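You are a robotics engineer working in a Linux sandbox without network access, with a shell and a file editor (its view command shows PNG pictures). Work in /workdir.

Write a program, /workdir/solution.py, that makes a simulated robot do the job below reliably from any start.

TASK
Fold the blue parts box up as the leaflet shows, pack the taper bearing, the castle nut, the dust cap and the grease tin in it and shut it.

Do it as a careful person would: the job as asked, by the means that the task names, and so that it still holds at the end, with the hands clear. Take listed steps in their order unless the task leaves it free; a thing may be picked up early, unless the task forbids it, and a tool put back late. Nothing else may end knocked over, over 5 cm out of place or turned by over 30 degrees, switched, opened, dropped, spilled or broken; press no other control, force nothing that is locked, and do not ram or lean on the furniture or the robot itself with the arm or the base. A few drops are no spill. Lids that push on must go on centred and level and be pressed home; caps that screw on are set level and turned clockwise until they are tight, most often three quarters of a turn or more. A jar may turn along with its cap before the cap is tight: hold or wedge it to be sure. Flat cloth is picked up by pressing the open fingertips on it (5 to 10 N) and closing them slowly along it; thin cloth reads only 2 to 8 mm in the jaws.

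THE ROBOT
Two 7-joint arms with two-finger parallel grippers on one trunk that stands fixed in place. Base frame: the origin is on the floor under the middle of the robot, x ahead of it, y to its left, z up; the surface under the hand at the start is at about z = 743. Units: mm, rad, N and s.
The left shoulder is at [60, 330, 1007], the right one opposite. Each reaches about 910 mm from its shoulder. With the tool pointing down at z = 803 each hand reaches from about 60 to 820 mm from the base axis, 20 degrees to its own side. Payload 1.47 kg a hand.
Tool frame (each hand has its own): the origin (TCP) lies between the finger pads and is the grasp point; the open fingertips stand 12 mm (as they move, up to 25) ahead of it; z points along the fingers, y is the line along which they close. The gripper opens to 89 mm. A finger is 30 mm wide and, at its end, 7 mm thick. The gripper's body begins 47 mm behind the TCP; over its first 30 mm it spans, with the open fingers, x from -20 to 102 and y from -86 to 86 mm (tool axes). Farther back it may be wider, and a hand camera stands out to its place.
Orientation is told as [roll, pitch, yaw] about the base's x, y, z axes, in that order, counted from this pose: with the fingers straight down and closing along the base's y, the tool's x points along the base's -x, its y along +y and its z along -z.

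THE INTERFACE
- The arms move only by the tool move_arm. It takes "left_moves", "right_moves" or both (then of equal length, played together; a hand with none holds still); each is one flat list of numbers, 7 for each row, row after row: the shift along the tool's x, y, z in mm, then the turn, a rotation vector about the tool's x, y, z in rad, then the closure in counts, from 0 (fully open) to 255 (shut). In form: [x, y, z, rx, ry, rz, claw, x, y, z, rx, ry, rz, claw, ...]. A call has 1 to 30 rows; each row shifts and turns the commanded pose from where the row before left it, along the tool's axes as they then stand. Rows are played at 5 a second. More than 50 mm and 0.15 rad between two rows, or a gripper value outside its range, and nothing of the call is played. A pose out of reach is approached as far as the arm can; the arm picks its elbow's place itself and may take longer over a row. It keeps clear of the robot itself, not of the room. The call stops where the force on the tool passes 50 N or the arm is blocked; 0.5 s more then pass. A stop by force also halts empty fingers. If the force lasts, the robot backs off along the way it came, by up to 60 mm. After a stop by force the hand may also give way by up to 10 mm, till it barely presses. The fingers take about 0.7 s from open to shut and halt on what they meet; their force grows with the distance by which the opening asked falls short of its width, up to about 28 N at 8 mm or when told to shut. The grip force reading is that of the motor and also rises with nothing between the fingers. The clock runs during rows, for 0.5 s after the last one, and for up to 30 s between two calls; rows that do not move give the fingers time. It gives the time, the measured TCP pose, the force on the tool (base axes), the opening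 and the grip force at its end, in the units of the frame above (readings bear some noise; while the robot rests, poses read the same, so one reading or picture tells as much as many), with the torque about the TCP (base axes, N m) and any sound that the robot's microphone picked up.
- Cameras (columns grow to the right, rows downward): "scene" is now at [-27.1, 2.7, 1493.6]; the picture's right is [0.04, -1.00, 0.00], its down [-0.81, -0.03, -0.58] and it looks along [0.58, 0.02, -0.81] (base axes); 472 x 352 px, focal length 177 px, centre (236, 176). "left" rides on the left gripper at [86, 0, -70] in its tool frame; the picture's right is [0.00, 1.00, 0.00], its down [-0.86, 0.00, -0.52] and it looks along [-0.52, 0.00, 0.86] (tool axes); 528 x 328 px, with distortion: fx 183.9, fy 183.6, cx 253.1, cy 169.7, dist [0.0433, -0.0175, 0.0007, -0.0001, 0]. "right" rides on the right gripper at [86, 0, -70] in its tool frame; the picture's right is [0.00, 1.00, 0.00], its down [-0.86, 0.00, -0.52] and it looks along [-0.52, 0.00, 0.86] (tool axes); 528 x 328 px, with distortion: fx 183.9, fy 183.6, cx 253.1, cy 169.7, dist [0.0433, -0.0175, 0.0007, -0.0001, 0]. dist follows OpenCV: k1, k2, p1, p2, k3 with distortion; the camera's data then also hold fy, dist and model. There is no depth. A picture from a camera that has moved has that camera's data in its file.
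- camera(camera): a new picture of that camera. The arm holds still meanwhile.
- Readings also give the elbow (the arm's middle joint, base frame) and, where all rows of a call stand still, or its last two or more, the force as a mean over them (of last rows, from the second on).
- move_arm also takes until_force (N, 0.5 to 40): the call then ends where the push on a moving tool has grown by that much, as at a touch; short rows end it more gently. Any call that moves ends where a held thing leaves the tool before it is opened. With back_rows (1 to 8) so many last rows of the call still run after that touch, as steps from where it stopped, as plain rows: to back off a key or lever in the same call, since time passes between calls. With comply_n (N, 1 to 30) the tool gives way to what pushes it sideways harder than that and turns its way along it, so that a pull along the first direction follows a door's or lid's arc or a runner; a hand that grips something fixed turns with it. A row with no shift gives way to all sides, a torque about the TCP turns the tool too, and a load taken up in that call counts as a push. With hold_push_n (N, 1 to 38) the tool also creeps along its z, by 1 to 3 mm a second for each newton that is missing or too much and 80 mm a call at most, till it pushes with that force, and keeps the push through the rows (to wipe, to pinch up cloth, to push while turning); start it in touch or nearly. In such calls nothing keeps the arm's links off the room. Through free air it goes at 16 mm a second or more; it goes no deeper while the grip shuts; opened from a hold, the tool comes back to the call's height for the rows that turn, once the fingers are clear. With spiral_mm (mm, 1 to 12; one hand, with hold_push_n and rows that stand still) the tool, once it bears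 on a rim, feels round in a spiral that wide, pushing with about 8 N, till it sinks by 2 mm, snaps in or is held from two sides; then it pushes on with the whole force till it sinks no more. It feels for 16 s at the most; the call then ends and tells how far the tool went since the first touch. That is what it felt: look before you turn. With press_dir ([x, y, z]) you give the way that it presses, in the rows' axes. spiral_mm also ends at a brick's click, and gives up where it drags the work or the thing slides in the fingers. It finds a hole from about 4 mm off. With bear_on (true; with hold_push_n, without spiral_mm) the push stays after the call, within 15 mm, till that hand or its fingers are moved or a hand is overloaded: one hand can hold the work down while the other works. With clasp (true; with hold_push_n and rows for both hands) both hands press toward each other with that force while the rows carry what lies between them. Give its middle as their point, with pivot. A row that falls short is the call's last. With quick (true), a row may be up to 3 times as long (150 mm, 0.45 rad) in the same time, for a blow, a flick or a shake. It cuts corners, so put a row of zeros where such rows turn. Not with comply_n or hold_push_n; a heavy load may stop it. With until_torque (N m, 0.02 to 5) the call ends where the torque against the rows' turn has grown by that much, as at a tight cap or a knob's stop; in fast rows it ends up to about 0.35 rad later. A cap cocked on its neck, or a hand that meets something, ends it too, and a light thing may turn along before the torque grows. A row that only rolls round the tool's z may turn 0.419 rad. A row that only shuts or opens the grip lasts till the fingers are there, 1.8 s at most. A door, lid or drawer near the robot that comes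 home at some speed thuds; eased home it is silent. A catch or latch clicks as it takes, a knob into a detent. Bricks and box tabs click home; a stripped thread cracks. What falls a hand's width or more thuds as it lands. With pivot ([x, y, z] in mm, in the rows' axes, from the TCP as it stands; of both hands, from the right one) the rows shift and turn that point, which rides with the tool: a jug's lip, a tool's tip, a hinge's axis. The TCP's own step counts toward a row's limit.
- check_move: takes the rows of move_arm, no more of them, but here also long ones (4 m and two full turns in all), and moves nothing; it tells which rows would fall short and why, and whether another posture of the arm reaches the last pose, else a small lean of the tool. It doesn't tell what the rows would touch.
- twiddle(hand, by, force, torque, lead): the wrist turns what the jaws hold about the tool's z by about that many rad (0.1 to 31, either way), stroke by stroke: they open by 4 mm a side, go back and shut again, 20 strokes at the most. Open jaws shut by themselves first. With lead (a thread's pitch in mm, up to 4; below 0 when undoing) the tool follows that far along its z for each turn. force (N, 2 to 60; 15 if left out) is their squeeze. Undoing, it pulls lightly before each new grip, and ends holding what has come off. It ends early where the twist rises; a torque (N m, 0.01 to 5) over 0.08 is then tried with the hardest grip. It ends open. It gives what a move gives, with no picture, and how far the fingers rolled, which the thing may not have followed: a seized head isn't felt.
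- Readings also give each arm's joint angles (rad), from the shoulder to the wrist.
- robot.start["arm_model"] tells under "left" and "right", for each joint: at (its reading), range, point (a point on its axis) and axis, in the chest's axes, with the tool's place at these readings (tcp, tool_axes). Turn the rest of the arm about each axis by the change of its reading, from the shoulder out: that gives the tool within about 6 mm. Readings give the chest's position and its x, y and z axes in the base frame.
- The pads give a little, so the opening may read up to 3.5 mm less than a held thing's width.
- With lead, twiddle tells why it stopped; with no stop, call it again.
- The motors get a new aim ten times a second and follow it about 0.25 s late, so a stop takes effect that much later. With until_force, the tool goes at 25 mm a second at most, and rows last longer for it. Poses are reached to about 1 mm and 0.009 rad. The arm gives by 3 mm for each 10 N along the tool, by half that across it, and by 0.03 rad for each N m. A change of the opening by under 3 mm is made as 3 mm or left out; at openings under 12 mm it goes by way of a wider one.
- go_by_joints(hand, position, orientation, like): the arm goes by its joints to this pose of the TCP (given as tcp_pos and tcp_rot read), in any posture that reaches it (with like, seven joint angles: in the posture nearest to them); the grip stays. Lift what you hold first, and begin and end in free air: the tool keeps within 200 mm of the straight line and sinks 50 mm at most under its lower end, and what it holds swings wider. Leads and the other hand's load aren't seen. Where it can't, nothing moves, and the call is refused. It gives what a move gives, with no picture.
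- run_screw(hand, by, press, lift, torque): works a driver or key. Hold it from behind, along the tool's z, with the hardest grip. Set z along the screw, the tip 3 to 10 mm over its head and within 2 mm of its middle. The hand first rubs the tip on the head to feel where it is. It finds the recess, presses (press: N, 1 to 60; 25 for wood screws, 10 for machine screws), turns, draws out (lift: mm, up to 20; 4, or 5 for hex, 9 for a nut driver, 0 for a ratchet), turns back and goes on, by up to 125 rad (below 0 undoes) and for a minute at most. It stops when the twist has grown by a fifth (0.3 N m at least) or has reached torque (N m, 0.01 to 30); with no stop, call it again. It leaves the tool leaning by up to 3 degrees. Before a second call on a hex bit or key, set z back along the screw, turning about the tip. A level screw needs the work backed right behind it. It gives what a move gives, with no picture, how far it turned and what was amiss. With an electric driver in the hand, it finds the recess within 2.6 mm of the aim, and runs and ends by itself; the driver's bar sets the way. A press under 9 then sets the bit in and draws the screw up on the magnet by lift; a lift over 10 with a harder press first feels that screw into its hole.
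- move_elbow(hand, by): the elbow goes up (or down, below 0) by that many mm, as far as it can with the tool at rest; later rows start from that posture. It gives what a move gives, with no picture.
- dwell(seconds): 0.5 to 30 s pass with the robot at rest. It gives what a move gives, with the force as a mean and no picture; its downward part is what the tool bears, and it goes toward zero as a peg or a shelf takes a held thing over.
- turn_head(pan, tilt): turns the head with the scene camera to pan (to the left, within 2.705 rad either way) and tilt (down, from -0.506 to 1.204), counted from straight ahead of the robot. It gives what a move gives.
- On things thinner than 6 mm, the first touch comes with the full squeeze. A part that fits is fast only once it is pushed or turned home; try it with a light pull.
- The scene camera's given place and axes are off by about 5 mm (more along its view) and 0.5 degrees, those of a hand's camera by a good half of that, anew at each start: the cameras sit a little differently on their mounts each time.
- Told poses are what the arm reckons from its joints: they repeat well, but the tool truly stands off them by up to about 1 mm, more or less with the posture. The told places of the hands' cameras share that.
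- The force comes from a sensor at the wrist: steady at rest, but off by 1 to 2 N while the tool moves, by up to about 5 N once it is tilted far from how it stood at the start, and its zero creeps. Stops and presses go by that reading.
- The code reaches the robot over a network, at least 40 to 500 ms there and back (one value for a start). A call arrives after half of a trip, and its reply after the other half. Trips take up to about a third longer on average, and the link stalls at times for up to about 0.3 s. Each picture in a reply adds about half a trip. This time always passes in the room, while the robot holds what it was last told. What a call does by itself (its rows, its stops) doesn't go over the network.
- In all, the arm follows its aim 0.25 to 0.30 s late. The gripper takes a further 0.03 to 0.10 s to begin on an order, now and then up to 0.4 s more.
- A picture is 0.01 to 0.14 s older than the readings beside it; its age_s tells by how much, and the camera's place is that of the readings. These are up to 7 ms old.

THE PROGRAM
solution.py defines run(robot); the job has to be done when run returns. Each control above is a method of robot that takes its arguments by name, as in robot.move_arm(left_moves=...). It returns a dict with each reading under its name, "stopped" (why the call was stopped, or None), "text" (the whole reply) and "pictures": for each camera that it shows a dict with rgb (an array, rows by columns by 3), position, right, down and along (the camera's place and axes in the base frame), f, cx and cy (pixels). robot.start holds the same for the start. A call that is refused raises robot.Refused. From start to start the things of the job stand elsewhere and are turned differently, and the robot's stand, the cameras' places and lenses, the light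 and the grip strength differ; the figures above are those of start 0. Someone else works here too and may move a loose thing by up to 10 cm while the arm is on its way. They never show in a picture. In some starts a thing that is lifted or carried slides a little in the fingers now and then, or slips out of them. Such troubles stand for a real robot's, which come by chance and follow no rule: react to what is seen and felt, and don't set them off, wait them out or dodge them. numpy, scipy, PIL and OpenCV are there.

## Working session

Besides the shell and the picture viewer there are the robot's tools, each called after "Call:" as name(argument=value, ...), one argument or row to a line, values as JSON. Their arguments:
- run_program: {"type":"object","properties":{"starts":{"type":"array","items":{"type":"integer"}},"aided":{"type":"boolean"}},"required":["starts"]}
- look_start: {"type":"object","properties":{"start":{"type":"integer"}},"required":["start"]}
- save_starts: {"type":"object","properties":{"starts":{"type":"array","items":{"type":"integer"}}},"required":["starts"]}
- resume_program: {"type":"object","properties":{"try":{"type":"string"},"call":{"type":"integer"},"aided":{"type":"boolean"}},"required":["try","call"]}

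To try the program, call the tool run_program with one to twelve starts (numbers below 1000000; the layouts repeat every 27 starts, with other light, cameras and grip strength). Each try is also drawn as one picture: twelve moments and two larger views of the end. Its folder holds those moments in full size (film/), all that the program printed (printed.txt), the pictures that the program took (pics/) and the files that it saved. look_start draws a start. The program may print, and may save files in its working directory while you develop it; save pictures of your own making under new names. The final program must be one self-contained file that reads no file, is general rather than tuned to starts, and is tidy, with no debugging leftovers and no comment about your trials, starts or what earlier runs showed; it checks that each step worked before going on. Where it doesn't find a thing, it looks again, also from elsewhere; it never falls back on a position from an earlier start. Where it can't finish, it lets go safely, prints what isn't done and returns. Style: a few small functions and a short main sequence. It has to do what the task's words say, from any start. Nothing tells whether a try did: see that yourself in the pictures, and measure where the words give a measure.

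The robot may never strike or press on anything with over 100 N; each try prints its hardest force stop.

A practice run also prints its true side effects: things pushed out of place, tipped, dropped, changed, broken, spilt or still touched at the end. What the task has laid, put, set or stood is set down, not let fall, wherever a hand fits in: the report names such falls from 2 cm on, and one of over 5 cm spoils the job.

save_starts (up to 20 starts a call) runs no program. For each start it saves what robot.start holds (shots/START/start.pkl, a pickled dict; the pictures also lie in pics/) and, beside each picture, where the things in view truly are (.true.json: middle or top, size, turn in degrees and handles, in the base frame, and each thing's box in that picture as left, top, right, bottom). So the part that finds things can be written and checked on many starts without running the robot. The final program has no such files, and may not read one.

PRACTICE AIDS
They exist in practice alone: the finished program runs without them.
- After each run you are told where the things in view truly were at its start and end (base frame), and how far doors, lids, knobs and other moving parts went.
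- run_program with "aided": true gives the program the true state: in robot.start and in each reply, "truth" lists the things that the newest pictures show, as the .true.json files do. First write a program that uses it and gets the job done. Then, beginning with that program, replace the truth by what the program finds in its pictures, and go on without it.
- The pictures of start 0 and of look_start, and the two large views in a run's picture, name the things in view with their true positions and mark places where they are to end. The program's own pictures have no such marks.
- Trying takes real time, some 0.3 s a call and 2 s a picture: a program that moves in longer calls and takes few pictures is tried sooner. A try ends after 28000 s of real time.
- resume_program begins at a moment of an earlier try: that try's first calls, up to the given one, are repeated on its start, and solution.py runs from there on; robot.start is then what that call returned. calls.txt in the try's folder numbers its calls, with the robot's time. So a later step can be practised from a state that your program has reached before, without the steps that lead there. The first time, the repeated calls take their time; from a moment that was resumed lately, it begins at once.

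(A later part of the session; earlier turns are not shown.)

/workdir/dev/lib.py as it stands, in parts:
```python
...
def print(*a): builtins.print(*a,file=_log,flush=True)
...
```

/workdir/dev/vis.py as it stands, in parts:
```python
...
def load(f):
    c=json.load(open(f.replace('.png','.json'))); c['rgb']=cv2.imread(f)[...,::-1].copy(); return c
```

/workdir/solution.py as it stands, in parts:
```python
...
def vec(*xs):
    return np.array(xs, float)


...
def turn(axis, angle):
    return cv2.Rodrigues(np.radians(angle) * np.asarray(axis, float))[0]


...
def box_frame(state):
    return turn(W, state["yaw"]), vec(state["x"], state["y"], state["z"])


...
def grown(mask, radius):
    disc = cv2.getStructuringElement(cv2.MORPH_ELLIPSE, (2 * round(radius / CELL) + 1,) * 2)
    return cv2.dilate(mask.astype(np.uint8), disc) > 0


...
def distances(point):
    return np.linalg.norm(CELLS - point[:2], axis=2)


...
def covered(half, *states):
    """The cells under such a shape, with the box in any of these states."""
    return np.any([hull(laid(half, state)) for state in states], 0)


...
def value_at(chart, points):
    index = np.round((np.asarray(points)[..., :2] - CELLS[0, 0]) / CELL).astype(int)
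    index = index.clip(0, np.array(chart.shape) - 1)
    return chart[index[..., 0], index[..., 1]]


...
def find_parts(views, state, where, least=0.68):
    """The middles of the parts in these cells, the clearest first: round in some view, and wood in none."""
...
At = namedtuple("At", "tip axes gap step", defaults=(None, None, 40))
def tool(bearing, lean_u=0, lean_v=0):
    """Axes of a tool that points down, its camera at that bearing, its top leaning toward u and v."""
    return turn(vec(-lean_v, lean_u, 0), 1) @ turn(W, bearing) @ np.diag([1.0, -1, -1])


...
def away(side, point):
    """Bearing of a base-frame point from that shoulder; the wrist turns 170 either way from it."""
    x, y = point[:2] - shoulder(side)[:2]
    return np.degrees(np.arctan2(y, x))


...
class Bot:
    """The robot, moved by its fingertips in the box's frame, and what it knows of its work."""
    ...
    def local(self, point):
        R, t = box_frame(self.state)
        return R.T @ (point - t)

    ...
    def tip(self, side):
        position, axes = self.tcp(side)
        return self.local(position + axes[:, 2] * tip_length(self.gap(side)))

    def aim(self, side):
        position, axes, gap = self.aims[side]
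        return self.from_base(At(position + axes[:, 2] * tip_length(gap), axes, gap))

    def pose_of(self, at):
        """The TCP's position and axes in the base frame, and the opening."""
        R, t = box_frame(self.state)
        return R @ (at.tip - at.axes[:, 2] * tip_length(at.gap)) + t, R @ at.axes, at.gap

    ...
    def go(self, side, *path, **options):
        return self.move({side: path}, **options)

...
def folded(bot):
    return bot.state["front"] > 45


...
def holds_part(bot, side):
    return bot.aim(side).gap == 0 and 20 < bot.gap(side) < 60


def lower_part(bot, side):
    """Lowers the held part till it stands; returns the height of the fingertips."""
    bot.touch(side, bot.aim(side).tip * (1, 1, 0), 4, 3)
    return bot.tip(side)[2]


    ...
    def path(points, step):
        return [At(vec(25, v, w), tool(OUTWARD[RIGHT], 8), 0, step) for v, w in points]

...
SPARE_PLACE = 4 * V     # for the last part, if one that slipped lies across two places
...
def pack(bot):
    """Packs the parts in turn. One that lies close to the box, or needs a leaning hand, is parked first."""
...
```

View /workdir/runs/058_start211/film.png

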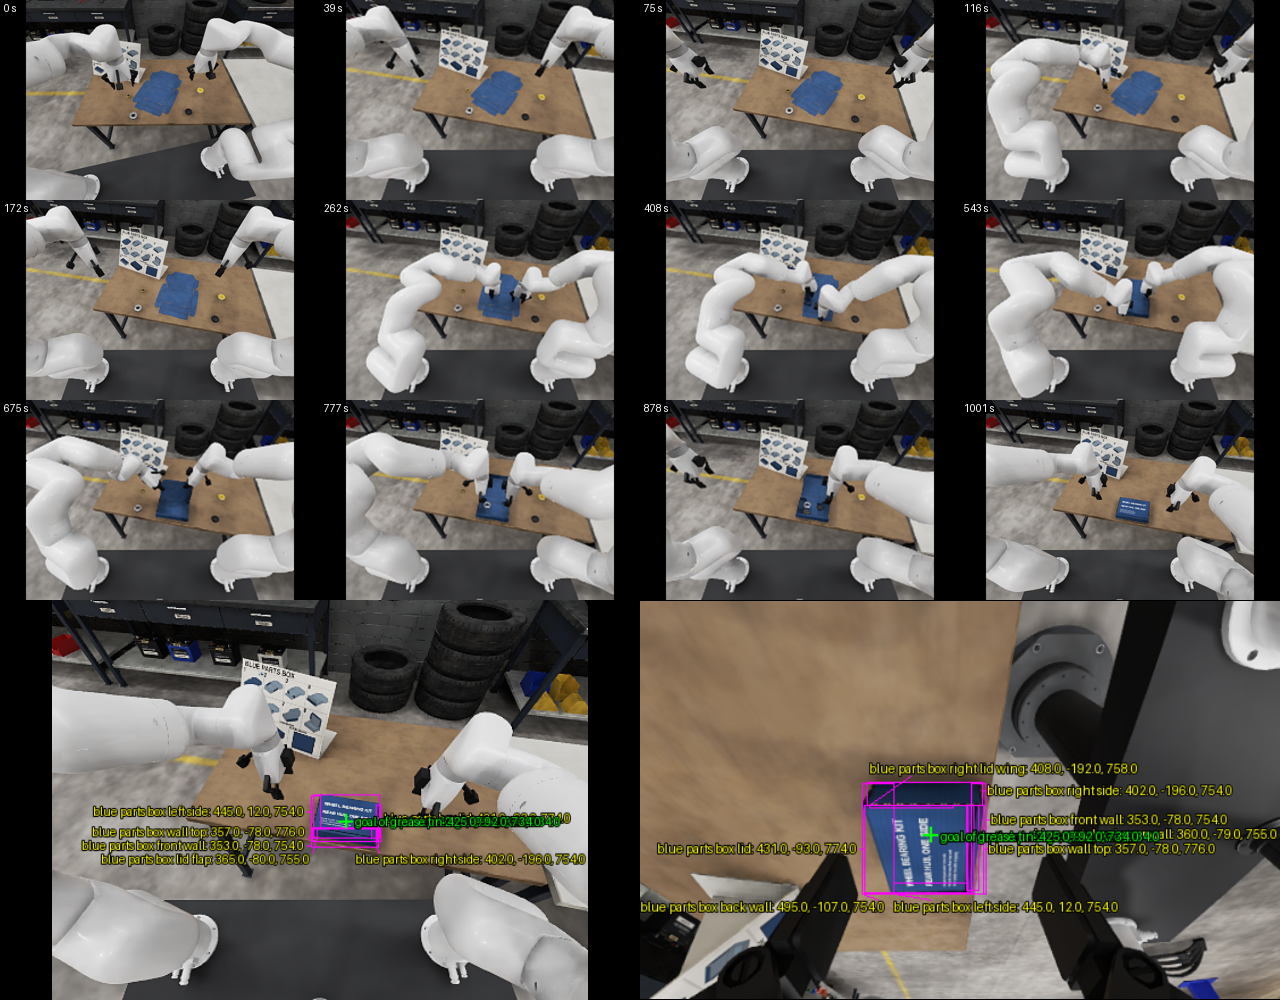

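```bash
cd /workdir; cat > dev/t20.py <<'EOF'
import cv2,numpy as np,glob,sys
T=[]
for d in sorted(glob.glob(f'/workdir/runs/{sys.argv[1]}_*')):
    f=sorted(glob.glob(d+'/pics/*.png'))
    a=cv2.imread(f[-7])[75:245,165:345]; b=cv2.imread(f[-1])[140:310,165:345]
    t=cv2.resize(np.hstack([a,b]),None,fx=1.25,fy=1.25,interpolation=cv2.INTER_CUBIC)
    cv2.putText(t,d[-3:],(4,18),0,.6,(255,255,255),2); T.append(t)
cv2.imwrite('/workdir/dev/m.png',np.vstack([np.hstack(T[i:i+3]) for i in range(0,len(T),3)]))
for d in sorted(glob.glob(f'/workdir/runs/{sys.argv[1]}_*')):
    f=[n.split('_')[-1][0].upper() for n in sorted(glob.glob(d+'/pics/*.png'))]
    c=[l.split()[3] for l in open(d+'/calls.txt')]; f=f[len(f)-c.count('camera'):]
    s=''.join(f.pop(0) if k=='camera' else '.' for k in c)
    import re
    s=re.sub(r'\.+',lambda m:str(len(m[0])),s).replace('SLR',' S'); p=s.split()
    print(d[-3:],*[x if len(x)<30 else x[:9]+'..' for x in p[3:]])
EOF
python3 dev/t20.py 058
```

```text
200 S4 S1R11 S1R11 S10 S10 S6L1L1L5R.. S1L7LR5LRLR4 S1L7LR5LRLR4 S1R8 S1R7LR5LRLR4 S1R7LR5LRLR5LR6LR13LR
201 S4 S1L11 S1L11 S1L12 S1L11 S10 S10 S6L1L1L5R.. S1L7LR5LRLR4 S1L7LR5LRLR4 S1R8LRR1LRLR4 S1R8 S1R7LR5LRLR4 S1R7LR5LRLR5LR6LR13LR
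202 S4 S1R11 S1R11 S1L11 S10 S10 S6L1L1L5R.. S1L7LR5LRLR4 S1L7LR5LRLR4 S1R7LR5LRLR4 S1R7LR5LRLR5LR6LR13LR
203 S4 S1R11 S1L11 S1L11 S10 S10 S6L1L1L5R.. S1L7LR5LRLR4 S1L7LR5LRLR4 S1R7LR5LRLR4 S1R7LR5LRLR5LR6LR13LR
204 S4 S1R11 S1R12 S1R11 S10 S10 S6L1L1L5R.. S1L7LR5LRLR4 S1L8 S1L7LR5LRLR4 S1R7LR5LRLR4 S1R7LR5LRLR5LR6LR13LR
205 S4 S1L11 S1L11 S10 S10 S6L1L1L5R.. S1L7LR5LRLR4 S1L7LR5LRLR4 S1R7LR5LRLR4 S1R7LR5LRLR5LR6LR13LR
206 S4 S1L11 S1L11 S10 S6L1L1L5R.. S1L7LR5LRLR4 S1L7LR5LRLR4 S1R7LR5LRLR4 S1R7LR5LRLR5LR6LR13LR
207 S4 S1L11 S1L11 S10 S10 S6L1L1L5R.. S1L7LR5LRLR4 S1L7LR5LRLR4 S1R7LR5LRLR4 S1R7LR5LRLR5LR6LR13LR
208 S4 S1R12 S1R11 S1R11 S10 S10 S6L1L1L5R.. S1L7LR5LRLR4 S1L7LR5LRLR4 S1R7LR5LRLR4 S1R7LR5LRLR5LR6LR13LR
209 S4 S1L11 S2L11 S10 S6L1L1L5R.. S1L7LR5LRLR4 S1L7LR5LRLR4 S1R7LR5LRLR4 S1R7LR5LRLR5LR6LR13LR
210 S4 S1R8 S1R11 S1R11 S10 S10 S6L1L1L5R.. S1L7LR5LRLR4 S1L9LRL1LRLR4 S1L10LRL1LRLR4 S1L11 S1L7LR5LRLR4 S1R7LR5LRLR4 S1R7LR5LRLR5LR6LR13LR
211 S4 S1R11 S1L11 S1L11 S10 S10 S6L1L1L5R.. S1L7LR5LRLR4 S1L7LR5LRLR4 S1R7LR5LRLR4 S1R7LR5LRLR5LR6LR13LR
```

View /workdir/dev/m.png

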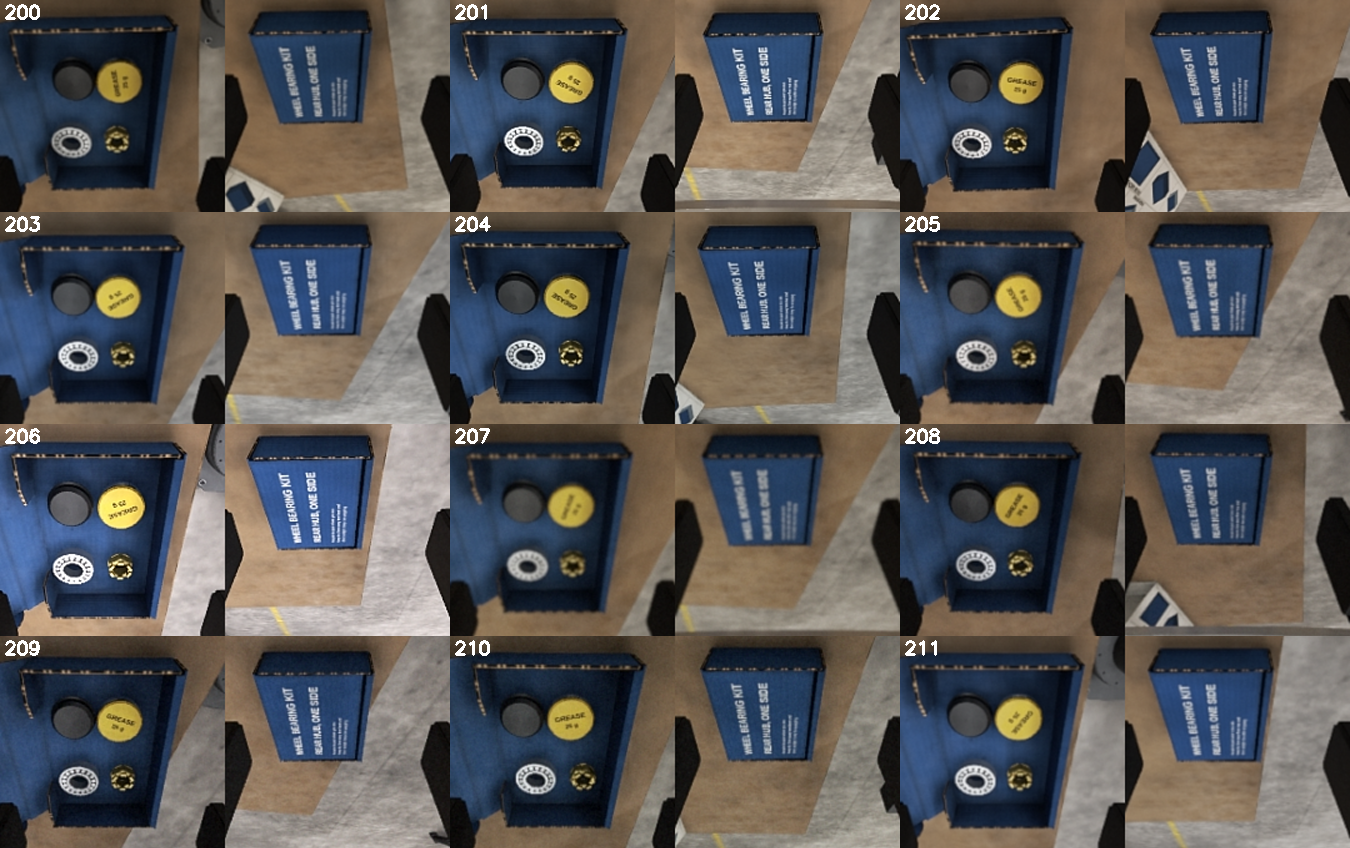

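```bash
cd /workdir; cat > dev/t21.py <<'EOF'
import glob,json,sys,re
exec(open('/workdir/solution.py').read())
Z={200:749.5,201:746.5,204:743.5,208:745.5,210:736.5}
for s,z in Z.items():
    d=f'/workdir/runs/058_start{s}'; f=sorted(glob.glob(d+'/pics/*.png')); C=[l.split() for l in open(d+'/calls.txt')]
    f=f[len(f)-sum(c[3]=='camera' for c in C):]
    for c in C: c.append(f.pop(0) if c[3]=='camera' else None)
    print(s)
    for i,c in enumerate(C):
        if c[4] and not C[i-1][4] and i+1<len(C) and not C[i+1][4] and any(k[4] and 'scene' in k[4] for k in C[i-5:i]):
            j=json.load(open(c[4][:-3]+'json')); cam={k:np.array(v) if isinstance(v,list) else v for k,v in j.items()}
            cam.update(rgb=cv2.imread(c[4])[...,::-1].copy(),name='x'); st=defaultdict(float,z=z,x=3000,yaw=-90)
            x=-0.86*cam['down']-0.52*cam['along']; zz=-0.52*cam['down']+0.86*cam['along']; aim=cam['position']-86*x+172*zz
            P=find_parts([cam],st,distances(aim)<30,.52); n=next(k for k in range(1,40) if C[i+k][4])
            print('  call',c[0],c[4].split('/')[-1][:-4],'aim',aim[:2].round(),[p[:2].round() for p in P][:1],'dt',*[round(float(C[i+k][1])-float(C[i+k-1][1]),1) for k in range(1,n)])
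EOF
python3 dev/t21.py
```

```text
200
  call 33 040_right aim [ 613. -176.] [array([ 604., -176.])] dt 1.4 2.4 1.5 1.4 1.4 3.1 2.2 0.8 0.8 1.9 1.9
  call 49 060_right aim [ 737. -142.] [array([ 739., -144.])] dt 1.4 2.5 1.3 1.2 2.1 3.3 2.2 0.8 0.8 1.9 1.8
  call 320 366_left aim [450. 362.] [array([450., 360.])] dt 1.5 3.8 1.3 1.4 2.9 3.1 3.1
  call 347 394_left aim [537. 331.] [array([540., 331.])] dt 1.6 3.0 1.3 1.2 2.0 3.0 3.1
  call 374 422_right aim [ 703. -280.] [array([ 702., -276.])] dt 2.1 3.2 1.4 1.4 0.8 0.9 2.0 2.0
  call 387 435_right aim [ 782. -264.] [array([ 782., -260.])] dt 2.2 3.2 1.4 1.4 3.8 3.3 3.1
  call 414 463_right aim [ 614. -246.] [array([ 606., -248.])] dt 1.3 3.3 1.3 1.4 2.5 3.0 3.0
201
  call 33 040_left aim [495.  87.] [array([494.,  87.])] dt 1.6 2.6 1.5 1.5 2.2 3.2 2.8 2.0 2.3 1.0 1.0
  call 49 060_left aim [501.  96.] [array([498.,  94.])] dt 1.7 3.1 1.6 1.5 2.3 3.2 2.4 2.0 2.3 1.0 1.0
  call 65 081_left aim [660.  45.] [array([664.,  42.])] dt 1.8 2.6 2.3 1.4 2.0 1.6 3.3 2.8 2.0 2.5 1.0 1.0
  call 82 102_left aim [667. 117.] [array([669., 114.])] dt 1.6 2.5 1.7 1.3 2.0 3.1 2.5 2.0 2.9 0.9 1.0
  call 362 410_left aim [499. 225.] [array([498., 222.])] dt 1.6 3.1 2.3 1.6 1.8 3.3 3.1
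  call 389 438_left aim [655. 229.] [array([659., 222.])] dt 2.4 3.4 1.8 1.6 3.1 3.3 3.1
  call 416 466_right aim [ 598. -387.] [array([ 602., -387.])] dt 1.6 3.2 1.8 1.6 4.5 3.1 2.3 3.2
  call 441 491_right aim [ 422. -192.] [array([ 426., -192.])] dt 1.6 3.3 1.0 1.4 1.8 1.0 2.9 2.3
  call 454 504_right aim [ 409. -262.] [array([ 413., -264.])] dt 1.6 3.1 1.5 1.6 1.9 3.3 3.1
  call 481 531_right aim [ 377. -447.] [array([ 375., -446.])] dt 2.2 3.3 1.6 1.5 3.4 3.2 3.2
204
  call 33 041_right aim [ 457. -173.] [array([ 459., -168.])] dt 1.8 3.1 1.7 1.4 1.8 3.3 2.4 1.2 1.1 2.1 2.5
  call 49 061_right aim [ 654. -123.] [array([ 641., -118.])] dt 1.8 2.5 1.5 1.6 1.5 1.9 3.0 2.9 1.1 1.0 2.0 2.3
  call 66 082_right aim [ 658. -153.] [array([ 644., -148.])] dt 1.8 2.6 1.5 1.7 2.0 3.8 2.5 1.0 1.1 2.8 2.0
  call 337 383_left aim [508. 315.] [array([504., 318.])] dt 1.9 3.3 1.6 1.4 2.3 3.0 3.4
  call 364 411_left aim [655. 372.] [array([658., 371.])] dt 1.7 3.3 1.6 1.4 2.2 3.2 1.9 1.0
  call 377 424_left aim [655. 373.] [array([658., 372.])] dt 1.7 3.4 1.6 1.6 3.8 3.0 3.2
  call 404 452_right aim [ 429. -264.] [array([ 430., -257.])] dt 1.6 4.0 1.6 1.5 2.2 3.4 3.4
  call 431 480_right aim [ 655. -262.] [array([ 644., -260.])] dt 1.6 3.5 1.5 1.7 3.1 3.2 3.2
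208
  call 33 041_right aim [456. -62.] [array([462., -58.])] dt 1.8 2.5 1.8 1.7 1.8 2.0 3.5 2.9 1.1 1.2 2.1 2.6
  call 50 063_right aim [ 450. -121.] [array([ 452., -114.])] dt 1.8 3.4 1.7 1.6 2.3 3.4 2.5 1.2 1.1 2.1 2.5
  call 66 084_right aim [ 597. -125.] [array([ 590., -120.])] dt 1.9 2.5 1.7 1.5 2.4 3.5 2.6 1.1 1.1 2.2 3.0
  call 337 385_left aim [360. 446.] [array([356., 448.])] dt 1.8 3.6 1.7 1.7 4.3 3.4 3.4
  call 364 413_left aim [527. 529.] [array([527., 530.])] dt 1.9 3.3 1.7 1.7 4.3 3.1 3.3
  call 391 441_right aim [ 449. -249.] [array([ 452., -246.])] dt 1.8 3.4 1.7 1.8 1.9 3.4 3.4
  call 418 469_right aim [ 597. -247.] [array([ 591., -246.])] dt 1.8 3.6 1.7 1.7 2.6 3.2 3.4
210
  call 33 041_right aim [ 542. -143.] [array([ 545., -145.])] dt 1.5 2.5 1.5 1.5 0.9 0.9 2.1 2.7
  call 46 057_right aim [ 448. -109.] [array([ 454., -109.])] dt 1.5 2.3 1.5 1.2 3.2 3.1 2.3 0.9 0.9 1.9 2.3
  call 62 077_right aim [ 676. -186.] [array([ 667., -185.])] dt 1.5 2.5 1.4 1.5 1.7 3.2 2.3 1.0 0.9 1.9 2.1
  call 333 378_left aim [596. 317.] [array([593., 318.])] dt 1.5 3.3 1.5 1.2 3.0 2.8 3.1
  call 360 406_left aim [507. 348.] [array([509., 348.])] dt 1.5 4.1 1.4 1.5 2.3 1.1 3.2 1.3 3.2
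  call 386 432_left aim [482. 275.] [array([485., 276.])] dt 1.5 3.5 1.5 1.3 1.8 0.5 2.3 3.1 1.5 3.1
  call 413 459_left aim [483. 176.] [array([487., 176.])] dt 1.6 3.4 1.4 1.3 2.3 2.9 2.5 1.9 3.2 0.9 1.0
  call 429 475_left aim [476. 247.] [array([479., 249.])] dt 1.5 3.3 1.5 1.3 1.7 3.0 3.1
  call 456 503_right aim [ 412. -256.] [array([ 416., -257.])] dt 1.5 3.3 1.5 1.3 2.2 3.3 3.0
  call 483 530_right aim [ 672. -271.] [array([ 664., -274.])] dt 1.5 3.1 1.5 1.3 2.9 3.2 3.1
```

```bash
cd /workdir; cp solution.py dev/solution_058.py; cat > dev/t22.py <<'EOF'
import glob,pickle,zlib,base64,os,sys
exec(open(sys.argv[1]).read())
def cases():
    seen=set()
    for d in sorted(glob.glob('/workdir/runs/04[89]*')+glob.glob('/workdir/runs/05[012]*'))[::-1]:
        s=int(d.split('start')[1])
        if s%27 in seen or not os.path.exists(d+'/pack.txt'): continue
        seen.add(s%27); b=Bot.__new__(Bot); b.__dict__.update(pickle.loads(zlib.decompress(base64.b64decode(open(d+'/pack.txt').read().split()[1]))))
        L=open(d+'/log.txt').read().split('STEP pack')[1]
        l=[x for x in L.split('\n') if x.startswith('parts') and x.count('[')>=4][0]
        P={n:vec(float(x),float(y),b.state['z']) for x,y,n in re.findall(r'\[ *(-?\d+)\. +(-?\d+)\.\]([a-z]+)',l)[:4]}
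        yield s%27,b,[P[n] for n in('ing','nut','cap','tin')]
if len(sys.argv)<3:
  E=O=0
  for k,b,P in sorted(cases(),key=lambda c:c[0]):
    R,t=box_frame(b.state); out=[]
    for i,p in enumerate(P):
        u,v,_=b.local(p); pts=[vec(u,v,0),vec(u,0,0),vec(180*np.sign(u),0,0)]
        way=np.vstack([np.linspace(a,c) for a,c in zip(pts,pts[1:])])@R.T+t
        e=value_at(b.on_table,way); o=min([np.linalg.norm(way-q,axis=1).min() for q in P[i+1:]],default=999)
        if e.min()<25: out.append(f'p{i} edge {e.min()} (end {e[-1]})'); E+=1
        if o<45: out.append(f'p{i} over {o:.0f}'); O+=1
    if out: print(k,*out,sep=' | ')
  print('edge',E,'over',O,'of',27*4)
EOF
python3 dev/t22.py solution.py
```

```text
1 | p3 edge 20 (end 52)
3 | p0 over 25
7 | p0 over 14
11 | p2 over 3
16 | p0 over 2
18 | p0 over 11
20 | p0 over 30
21 | p0 over 29
25 | p0 over 18
edge 1 over 8 of 108
```

```bash
cd /workdir; dev/P <<'EOF'
@@ e
def park(bot, side, others, taken):
...
    free = ~grown(taken, 50)
==>
def under_hand(bot, side):
    R, t = box_frame(bot.state)
    return R @ (bot.aim(side).tip * (1, 1, 0)) + t


def carry(bot, side, goal, axes, others):
    """Takes the held part to a base-frame place, on a bend round the other things and the table's edge."""
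    risk = (45 - bot.on_table).clip(0) + (110 - bot.off_stand).clip(0)
    risk = risk + sum((60 - distances(other)).clip(0) for other in others)
    risk = risk + 10 * folded(bot) * ndimage.distance_transform_edt(covered(KEEP_OFF, bot.state))
    start, height = under_hand(bot, side), bot.aim(side).tip * W
    bends = (start + goal) / 2 + np.linspace(-1, 1, 41)[:, None] * np.cross(W, goal - start)
    ways = np.vstack([np.linspace(start, bends), np.linspace(bends, goal)])
    cost = np.linalg.norm(bends - start, axis=1) * (3 + value_at(risk, ways).mean(0))
    bot.go(side, At(bot.local(bends[cost.argmin()]) + height, step=22), At(bot.local(goal) + height, axes, step=22))


def park(bot, side, others, taken):
    """Sets the part just lifted down on the nearest free place that is easy to reach."""
    part = under_hand(bot, side)
    free = ~grown(taken, 50)
@@ e
    axes = turn(W, away(side, place) - away(side, part)) @ bot.aim(side).axes
    bot.go(side, At(bot.local(place) + bot.aim(side).tip * W, axes, step=20))
==>
    carry(bot, side, place, turn(W, away(side, place) - away(side, part)) @ bot.aim(side).axes, others)
@@ e
# of each cell, from the nearer shoulder
==>
# of each cell, from the nearer shoulder
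KEEP_OFF = [(150, -120), (180, 0), (225, 70), (225, 300)]           # where a hand would brush the open box
@@ e
    for _ in range(10):
==>
    for _ in range(18):
@@ f
def put_in(bot, side, place):
==>
def put_in(bot, side, place, others):
@@ f
    (u, _, w), axes = bot.aim(side)[:2]
==>
    (R, t), axes = box_frame(bot.state), bot.aim(side).axes
@@ f
    bot.go(side, At(vec(u, 0, w), step=25), At(beside + w * W, ahead, step=25))
    hang = lower_part(bot, side) if holds_part(bot, side) else w
==>
    carry(bot, side, R @ beside + t, ahead, others)
    hang = lower_part(bot, side) if holds_part(bot, side) else bot.tip(side)[2]
@@ f
default=SPARE_PLACE))
==>
default=SPARE_PLACE), others)
@@ f
    for _ in range(14):
==>
    for _ in range(24):
EOF
dev/B final; awk 'length>120{print FNR": "length}' solution.py; sed -n '/^def under_hand/,/^# ---/p' solution.py | tail -18
cat > dev/t23.py <<'EOF'
import sys,time; sys.argv=['','/workdir/solution.py','x']
exec(open('/workdir/dev/t22.py').read())
T=[]
for k,b,P in sorted(cases(),key=lambda c:c[0]):
    R,t=box_frame(b.state); out=[]; im=np.full((170,300,3),255,np.uint8); px=lambda q:(int(150+q[0]/3.6),int(110-q[1]/3.6))
    g=np.mgrid[0:170,0:300]; pts=np.dstack([(g[1]-150)*3.6,(110-g[0])*3.6,0*g[0]])@R.T+t
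    im[value_at(b.on_table,pts)>0]=(170,200,225); im[value_at(b.off_stand,pts)==0]=(150,150,150); cv2.rectangle(im,px((-108,200)),px((108,-72)),(200,120,40),-1)
    for i,p in enumerate(P):
        s=int(np.sign(b.local(p)[0])); b.aims={s:b.pose_of(At(b.local(p)+32*W,tool(90),0))}; rec=[]
        b.go=lambda s,*path:rec.extend(a.tip for a in path); t0=time.time(); carry(b,s,R@(180*s*U)+t,tool(90),P[i+1:]); dt=time.time()-t0
        pts=[b.local(p)]+[q*(1,1,0) for q in rec]; way=np.vstack([np.linspace(a,c) for a,c in zip(pts,pts[1:])])@R.T+t
        e=value_at(b.on_table,way); o=min([np.linalg.norm(way-q,axis=1).min() for q in P[i+1:]],default=999)
        if e.min()<30: out.append(f'p{i} edge {e.min()}')
        if o<50: out.append(f'p{i} over {o:.0f}')
        cv2.circle(im,px(pts[0]),7,(0,0,0),1); cv2.polylines(im,[np.array([px(q) for q in pts])],False,[(0,0,220),(0,140,0)][i%2])
    if out: print(k,*out)
    cv2.putText(im,str(k),(3,165),0,.5,0)
    if k in(1,3,7,11,16,18,20,21,25): T.append(im)
print('cpu',dt); cv2.imwrite('/workdir/dev/m.png',np.vstack([np.hstack(T[i:i+3]) for i in(0,3,6)]))
EOF
python3 dev/t23.py
```

```text
1392 lines
    cost = np.linalg.norm(bends - start, axis=1) * (3 + value_at(risk, ways).mean(0))
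    bot.go(side, At(bot.local(bends[cost.argmin()]) + height, step=22), At(bot.local(goal) + height, axes, step=22))


def park(bot, side, others, taken):
    """Sets the part just lifted down on the nearest free place that is easy to reach."""
    part = under_hand(bot, side)
    free = ~grown(taken, 50) & (bot.on_table > 60) & (bot.off_stand > 125)
    free &= (abs(distances(shoulder(side)) - 470) < 170) & (side * (bot.state["y"] - CELLS[..., 1]) > 0)
    for other in others:
        free &= distances(other) > 90
    place = vec(*CELLS[free][distances(part)[free].argmin()], part[2]) if free.any() else part
    carry(bot, side, place, turn(W, away(side, place) - away(side, part)) @ bot.aim(side).axes, others)
    lower_part(bot, side)
    release_part(bot, side)


# ---------------------------------------------------------------- making room
16 p0 over 43
cpu 0.011907100677490234
```

View /workdir/dev/m.png

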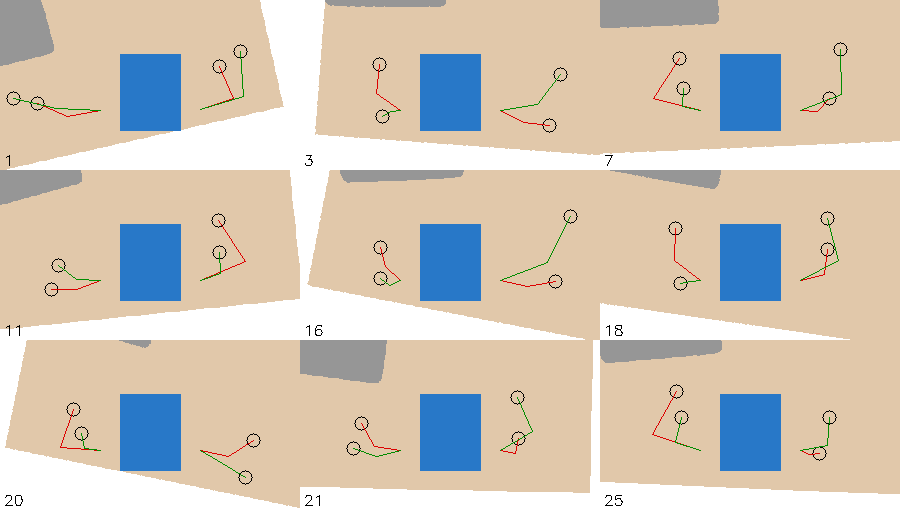

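```bash
cd /workdir; sed -i 's/^KEEP_OFF = .*/KEEP_OFF = [(100, -128), (225, 70), (225, 300)]                     # where a hand would brush the open box/' src/e_room.py; dev/B final; python3 dev/t23.py; awk 'length>120{print FNR": "length}' solution.py; cp -r src dev/src_059
```

```text
1392 lines
cpu 0.01226949691772461
```

Call:
run_program(
  starts=[212,213,214,215,216,217,218,219,220,221,222,223],
)

```text
start 212: the program ran to its end; ended at 1027 s after 446 calls; force stops 0; side effects: none; picture: runs/059_start212/film.png
truly, at the start (base frame, mm): blue parts box middle [462.0, 64.0, 732.0], turned -127.0 degrees; taper bearing middle [435.0, 362.0, 738.0], turned 149.0 degrees; blue parts box inside top [463.0, 63.0, 733.0], turned -127.0 degrees; castle nut middle [566.0, 299.0, 739.0], turned 142.0 degrees; dust cap middle [407.0, -222.0, 740.0], turned -114.0 degrees; grease tin middle [536.0, -295.0, 739.0], turned 49.0 degrees; blue parts box left front ear middle [464.0, 224.0, 732.0], turned to -0.0 degrees (shut 90.0, open 0.0); blue parts box left side middle [540.0, 166.0, 732.0], turned to 0.0 degrees (shut 90.0, open 0.0); blue parts box front wall middle [388.0, 121.0, 732.0], turned to -0.0 degrees (shut 90.0, open 0.0); blue parts box wall top middle [368.0, 136.0, 732.0], turned to -0.0 degrees (shut 90.0, open 0.0); blue parts box right back ear middle [458.0, -94.0, 732.0], turned to 0.0 degrees (shut 90.0, open 0.0); blue parts box inner wall middle [349.0, 150.0, 732.0], turned to 0.0 degrees (shut 90.0, open 0.0); blue parts box right lid wing middle [537.0, -141.0, 732.0], turned to 0.0 degrees (shut 90.0, open 0.0); blue parts box right side middle [384.0, -38.0, 732.0], turned to 0.0 degrees (shut 90.0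, open 0.0); blue parts box left back ear middle [613.0, 110.0, 732.0], turned to 0.0 degrees (shut 90.0, open 0.0); blue parts box back wall middle [536.0, 8.0, 732.0], turned to -0.0 degrees (shut 90.0, open 0.0)
truly, at the end (base frame, mm): blue parts box inside top [478.0, 1.0, 733.0], turned -92.0 degrees; blue parts box left side middle [480.0, 107.0, 753.0], turned to 90.7 degrees (shut 90.0, open 0.0); blue parts box right side middle [473.0, -105.0, 753.0], turned to 90.5 degrees (shut 90.0, open 0.0); blue parts box left lid wing middle [484.0, 101.0, 757.0], turned to 94.1 degrees (shut 90.0, open 0.0); blue parts box right lid wing middle [478.0, -100.0, 757.0], turned to 93.3 degrees (shut 90.0, open 0.0); blue parts box lid middle [483.0, 1.0, 773.0], turned to 94.3 degrees (shut 90.0, open 0.0); blue parts box wall top middle [408.0, 3.0, 775.0], turned to 87.3 degrees (shut 90.0, open 0.0); blue parts box inner wall middle [412.0, 3.0, 754.0], turned to 91.8 degrees (shut 90.0, open 0.0); blue parts box front wall middle [404.0, 3.0, 753.0], turned to 89.3 degrees (shut 90.0, open 0.0); blue parts box back wall middle [549.0, -1.0, 753.0], turned to 87.2 degrees (shut 90.0, open 0.0); leaflet middle [797.0, 386.0, 863.0], turned -81.0 degrees
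truly, parts that move: blue parts box left front ear turns from 90 (shut) to 0 (open) degrees: -0 at the start, -74.9 to 143.7 on the way, 89.6 at the end; blue parts box left side turns from 90 (shut) to 0 (open) degrees: 0 at the start, 0 to 159.5 on the way, 90.7 at the end; blue parts box front wall turns from 90 (shut) to 0 (open) degrees: -0 at the start, -0 to 90.6 on the way, 89.3 at the end; blue parts box wall top turns from 90 (shut) to 0 (open) degrees: -0 at the start, -0 to 98.5 on the way, 87.3 at the end; blue parts box right back ear turns from 90 (shut) to 0 (open) degrees: 0 at the start, -73.9 to 148.7 on the way, 89.4 at the end; blue parts box inner wall turns from 90 (shut) to 0 (open) degrees: 0 at the start, 0 to 109.2 on the way, 91.8 at the end; blue parts box right lid wing turns from 90 (shut) to 0 (open) degrees: 0 at the start, -1 to 160.5 on the way, 93.3 at the end; blue parts box right side turns from 90 (shut) to 0 (open) degrees: 0 at the start, 0 to 159.2 on the way, 90.5 at the end
The box is folded, packed and shut.

start 213: the program ran to its end; ended at 907 s after 449 calls; force stops 0; side effects: none; picture: runs/059_start213/film.png
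truly, at the start (base frame, mm): blue parts box middle [550.0, -168.0, 736.0], turned -95.0 degrees; taper bearing middle [632.0, 75.0, 742.0], turned 69.0 degrees; blue parts box inside top [551.0, -168.0, 737.0], turned -95.0 degrees; castle nut middle [710.0, 147.0, 743.0], turned 67.0 degrees; dust cap middle [551.0, -381.0, 744.0], turned -115.0 degrees; grease tin middle [418.0, -404.0, 743.0], turned -22.0 degrees; blue parts box left front ear middle [465.0, -33.0, 736.0], turned to -0.0 degrees (shut 90.0, open 0.0); blue parts box left side middle [560.0, -40.0, 736.0], turned to 0.0 degrees (shut 90.0, open 0.0); blue parts box right front ear middle [444.0, -288.0, 736.0], turned to -0.0 degrees (shut 90.0, open 0.0); blue parts box front wall middle [457.0, -160.0, 736.0], turned to -0.0 degrees (shut 90.0, open 0.0); blue parts box wall top middle [432.0, -158.0, 736.0], turned to -0.0 degrees (shut 90.0, open 0.0); blue parts box inner wall middle [407.0, -156.0, 736.0], turned to 0.0 degrees (shut 90.0, open 0.0); blue parts box right side middle [539.0, -295.0, 736.0], turned to 0.0 degrees (shut 90.0, open 0.0); blue parts box left back ear middle [652.0, -47.0, 736.0], turned to 0.0 degrees (shut 90.0, open 0.0); blue parts box right back ear middle [632.0, -302.0, 736.0], turned to 0.0 degrees (shut 90.0, open 0.0); blue parts box back wall middle [643.0, -175.0, 736.0], turned to -0.0 degrees (shut 90.0, open 0.0)
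truly, at the end (base frame, mm): blue parts box inside top [481.0, 3.0, 737.0], turned -96.0 degrees; blue parts box left side middle [490.0, 109.0, 758.0], turned to 89.4 degrees (shut 90.0, open 0.0); blue parts box left lid wing middle [494.0, 103.0, 761.0], turned to 92.6 degrees (shut 90.0, open 0.0); blue parts box right side middle [469.0, -103.0, 758.0], turned to 90.5 degrees (shut 90.0, open 0.0); blue parts box right lid wing middle [474.0, -98.0, 761.0], turned to 93.3 degrees (shut 90.0, open 0.0); blue parts box lid middle [487.0, 2.0, 777.0], turned to 94.3 degrees (shut 90.0, open 0.0); blue parts box wall top middle [411.0, 10.0, 779.0], turned to 88.0 degrees (shut 90.0, open 0.0); blue parts box inner wall middle [415.0, 9.0, 758.0], turned to 91.1 degrees (shut 90.0, open 0.0); blue parts box front wall middle [408.0, 10.0, 758.0], turned to 89.3 degrees (shut 90.0, open 0.0); blue parts box back wall middle [552.0, -4.0, 758.0], turned to 87.2 degrees (shut 90.0, open 0.0)
truly, parts that move: blue parts box left front ear turns from 90 (shut) to 0 (open) degrees: -0 at the start, -75.1 to 143.8 on the way, 89.5 at the end; blue parts box left side turns from 90 (shut) to 0 (open) degrees: 0 at the start, 0 to 159.6 on the way, 89.4 at the end; blue parts box right front ear turns from 90 (shut) to 0 (open) degrees: -0 at the start, -74.6 to 140.5 on the way, 89.6 at the end; blue parts box front wall turns from 90 (shut) to 0 (open) degrees: -0 at the start, -0 to 90.6 on the way, 89.3 at the end; blue parts box wall top turns from 90 (shut) to 0 (open) degrees: -0 at the start, -0 to 98 on the way, 88 at the end; blue parts box inner wall turns from 90 (shut) to 0 (open) degrees: 0 at the start, 0 to 109 on the way, 91.1 at the end; blue parts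 box right side turns from 90 (shut) to 0 (open) degrees: 0 at the start, 0 to 159.4 on the way, 90.5 at the end; blue parts box left back ear turns from 90 (shut) to 0 (open) degrees: 0 at the start, -75 to 138.7 on the way, 89.3 at the end
The box is folded, packed and shut.

start 214: the program ran to its end; ended at 988 s after 462 calls; force stops 0; side effects: none; picture: runs/059_start214/film.png
truly, at the start (base frame, mm): blue parts box middle [600.0, 6.0, 748.0], turned -121.0 degrees; taper bearing middle [702.0, 266.0, 755.0], turned 110.0 degrees; blue parts box inside top [602.0, 5.0, 750.0], turned -121.0 degrees; castle nut middle [730.0, 170.0, 756.0], turned -32.0 degrees; dust cap middle [489.0, -210.0, 756.0], turned 165.0 degrees; grease tin middle [613.0, -286.0, 756.0], turned -89.0 degrees; blue parts box right back ear middle [614.0, -151.0, 748.0], turned to 0.0 degrees (shut 90.0, open 0.0); blue parts box right side middle [535.0, -104.0, 748.0], turned to 0.0 degrees (shut 90.0, open 0.0); blue parts box right lid wing middle [698.0, -190.0, 748.0], turned to 0.0 degrees (shut 90.0, open 0.0); blue parts box right front ear middle [453.0, -55.0, 748.0], turned to -0.0 degrees (shut 90.0, open 0.0); blue parts box back wall middle [680.0, -42.0, 748.0], turned to -0.0 degrees (shut 90.0, open 0.0); blue parts box lid middle [756.0, -87.0, 748.0], turned to 0.0 degrees (shut 90.0, open 0.0); blue parts box front wall middle [520.0, 54.0, 748.0], turned to -0.0 degrees (shut 90.0, open 0.0); blue parts box lid flap middle [828.0, -130.0, 748.0], turned to 0.0 degrees (shut 90.0, open 0.0); blue parts box wall top middle [499.0, 66.0, 748.0], turned to -0.0 degrees (shut 90.0, open 0.0); blue parts box inner wall middle [478.0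, 79.0, 748.0], turned to 0.0 degrees (shut 90.0, open 0.0)
truly, at the end (base frame, mm): blue parts box inside top [477.0, 1.0, 750.0], turned -92.0 degrees; blue parts box left side middle [479.0, 107.0, 770.0], turned to 89.9 degrees (shut 90.0, open 0.0); blue parts box left lid wing middle [483.0, 101.0, 773.0], turned to 94.1 degrees (shut 90.0, open 0.0); blue parts box right side middle [471.0, -106.0, 770.0], turned to 90.5 degrees (shut 90.0, open 0.0); blue parts box right lid wing middle [476.0, -100.0, 773.0], turned to 93.8 degrees (shut 90.0, open 0.0); blue parts box wall top middle [406.0, 3.0, 791.0], turned to 86.3 degrees (shut 90.0, open 0.0); blue parts box lid middle [482.0, 0.0, 789.0], turned to 94.3 degrees (shut 90.0, open 0.0); blue parts box inner wall middle [410.0, 3.0, 771.0], turned to 92.7 degrees (shut 90.0, open 0.0); blue parts box front wall middle [403.0, 3.0, 770.0], turned to 89.3 degrees (shut 90.0, open 0.0); blue parts box back wall middle [548.0, -2.0, 770.0], turned to 87.2 degrees (shut 90.0, open 0.0)
truly, parts that move: blue parts box right back ear turns from 90 (shut) to 0 (open) degrees: 0 at the start, -74.8 to 147.9 on the way, 89.4 at the end; blue parts box right side turns from 90 (shut) to 0 (open) degrees: 0 at the start, 0 to 159.5 on the way, 90.5 at the end; blue parts box right lid wing turns from 90 (shut) to 0 (open) degrees: 0 at the start, -1.1 to 161.3 on the way, 93.8 at the end; blue parts box right front ear turns from 90 (shut) to 0 (open) degrees: -0 at the start, -74.8 to 143 on the way, 89.6 at the end; blue parts box back wall turns from 90 (shut) to 0 (open) degrees: -0 at the start, -0.9 to 90.6 on the way, 87.2 at the end; blue parts box lid turns from 90 (shut) to 0 (open) degrees: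 0 at the start, -0.1 to 94.3 on the way, 94.3 at the end; blue parts box front wall turns from 90 (shut) to 0 (open) degrees: -0 at the start, -0 to 90.6 on the way, 89.3 at the end; blue parts box lid flap turns from 90 (shut) to 0 (open) degrees: 0 at the start, -1.1 to 100.5 on the way, 85.2 at the end
The box is folded, packed and shut.

start 215: the program ran to its end; ended at 901 s after 458 calls; force stops 0; side effects: none; picture: runs/059_start215/film.png
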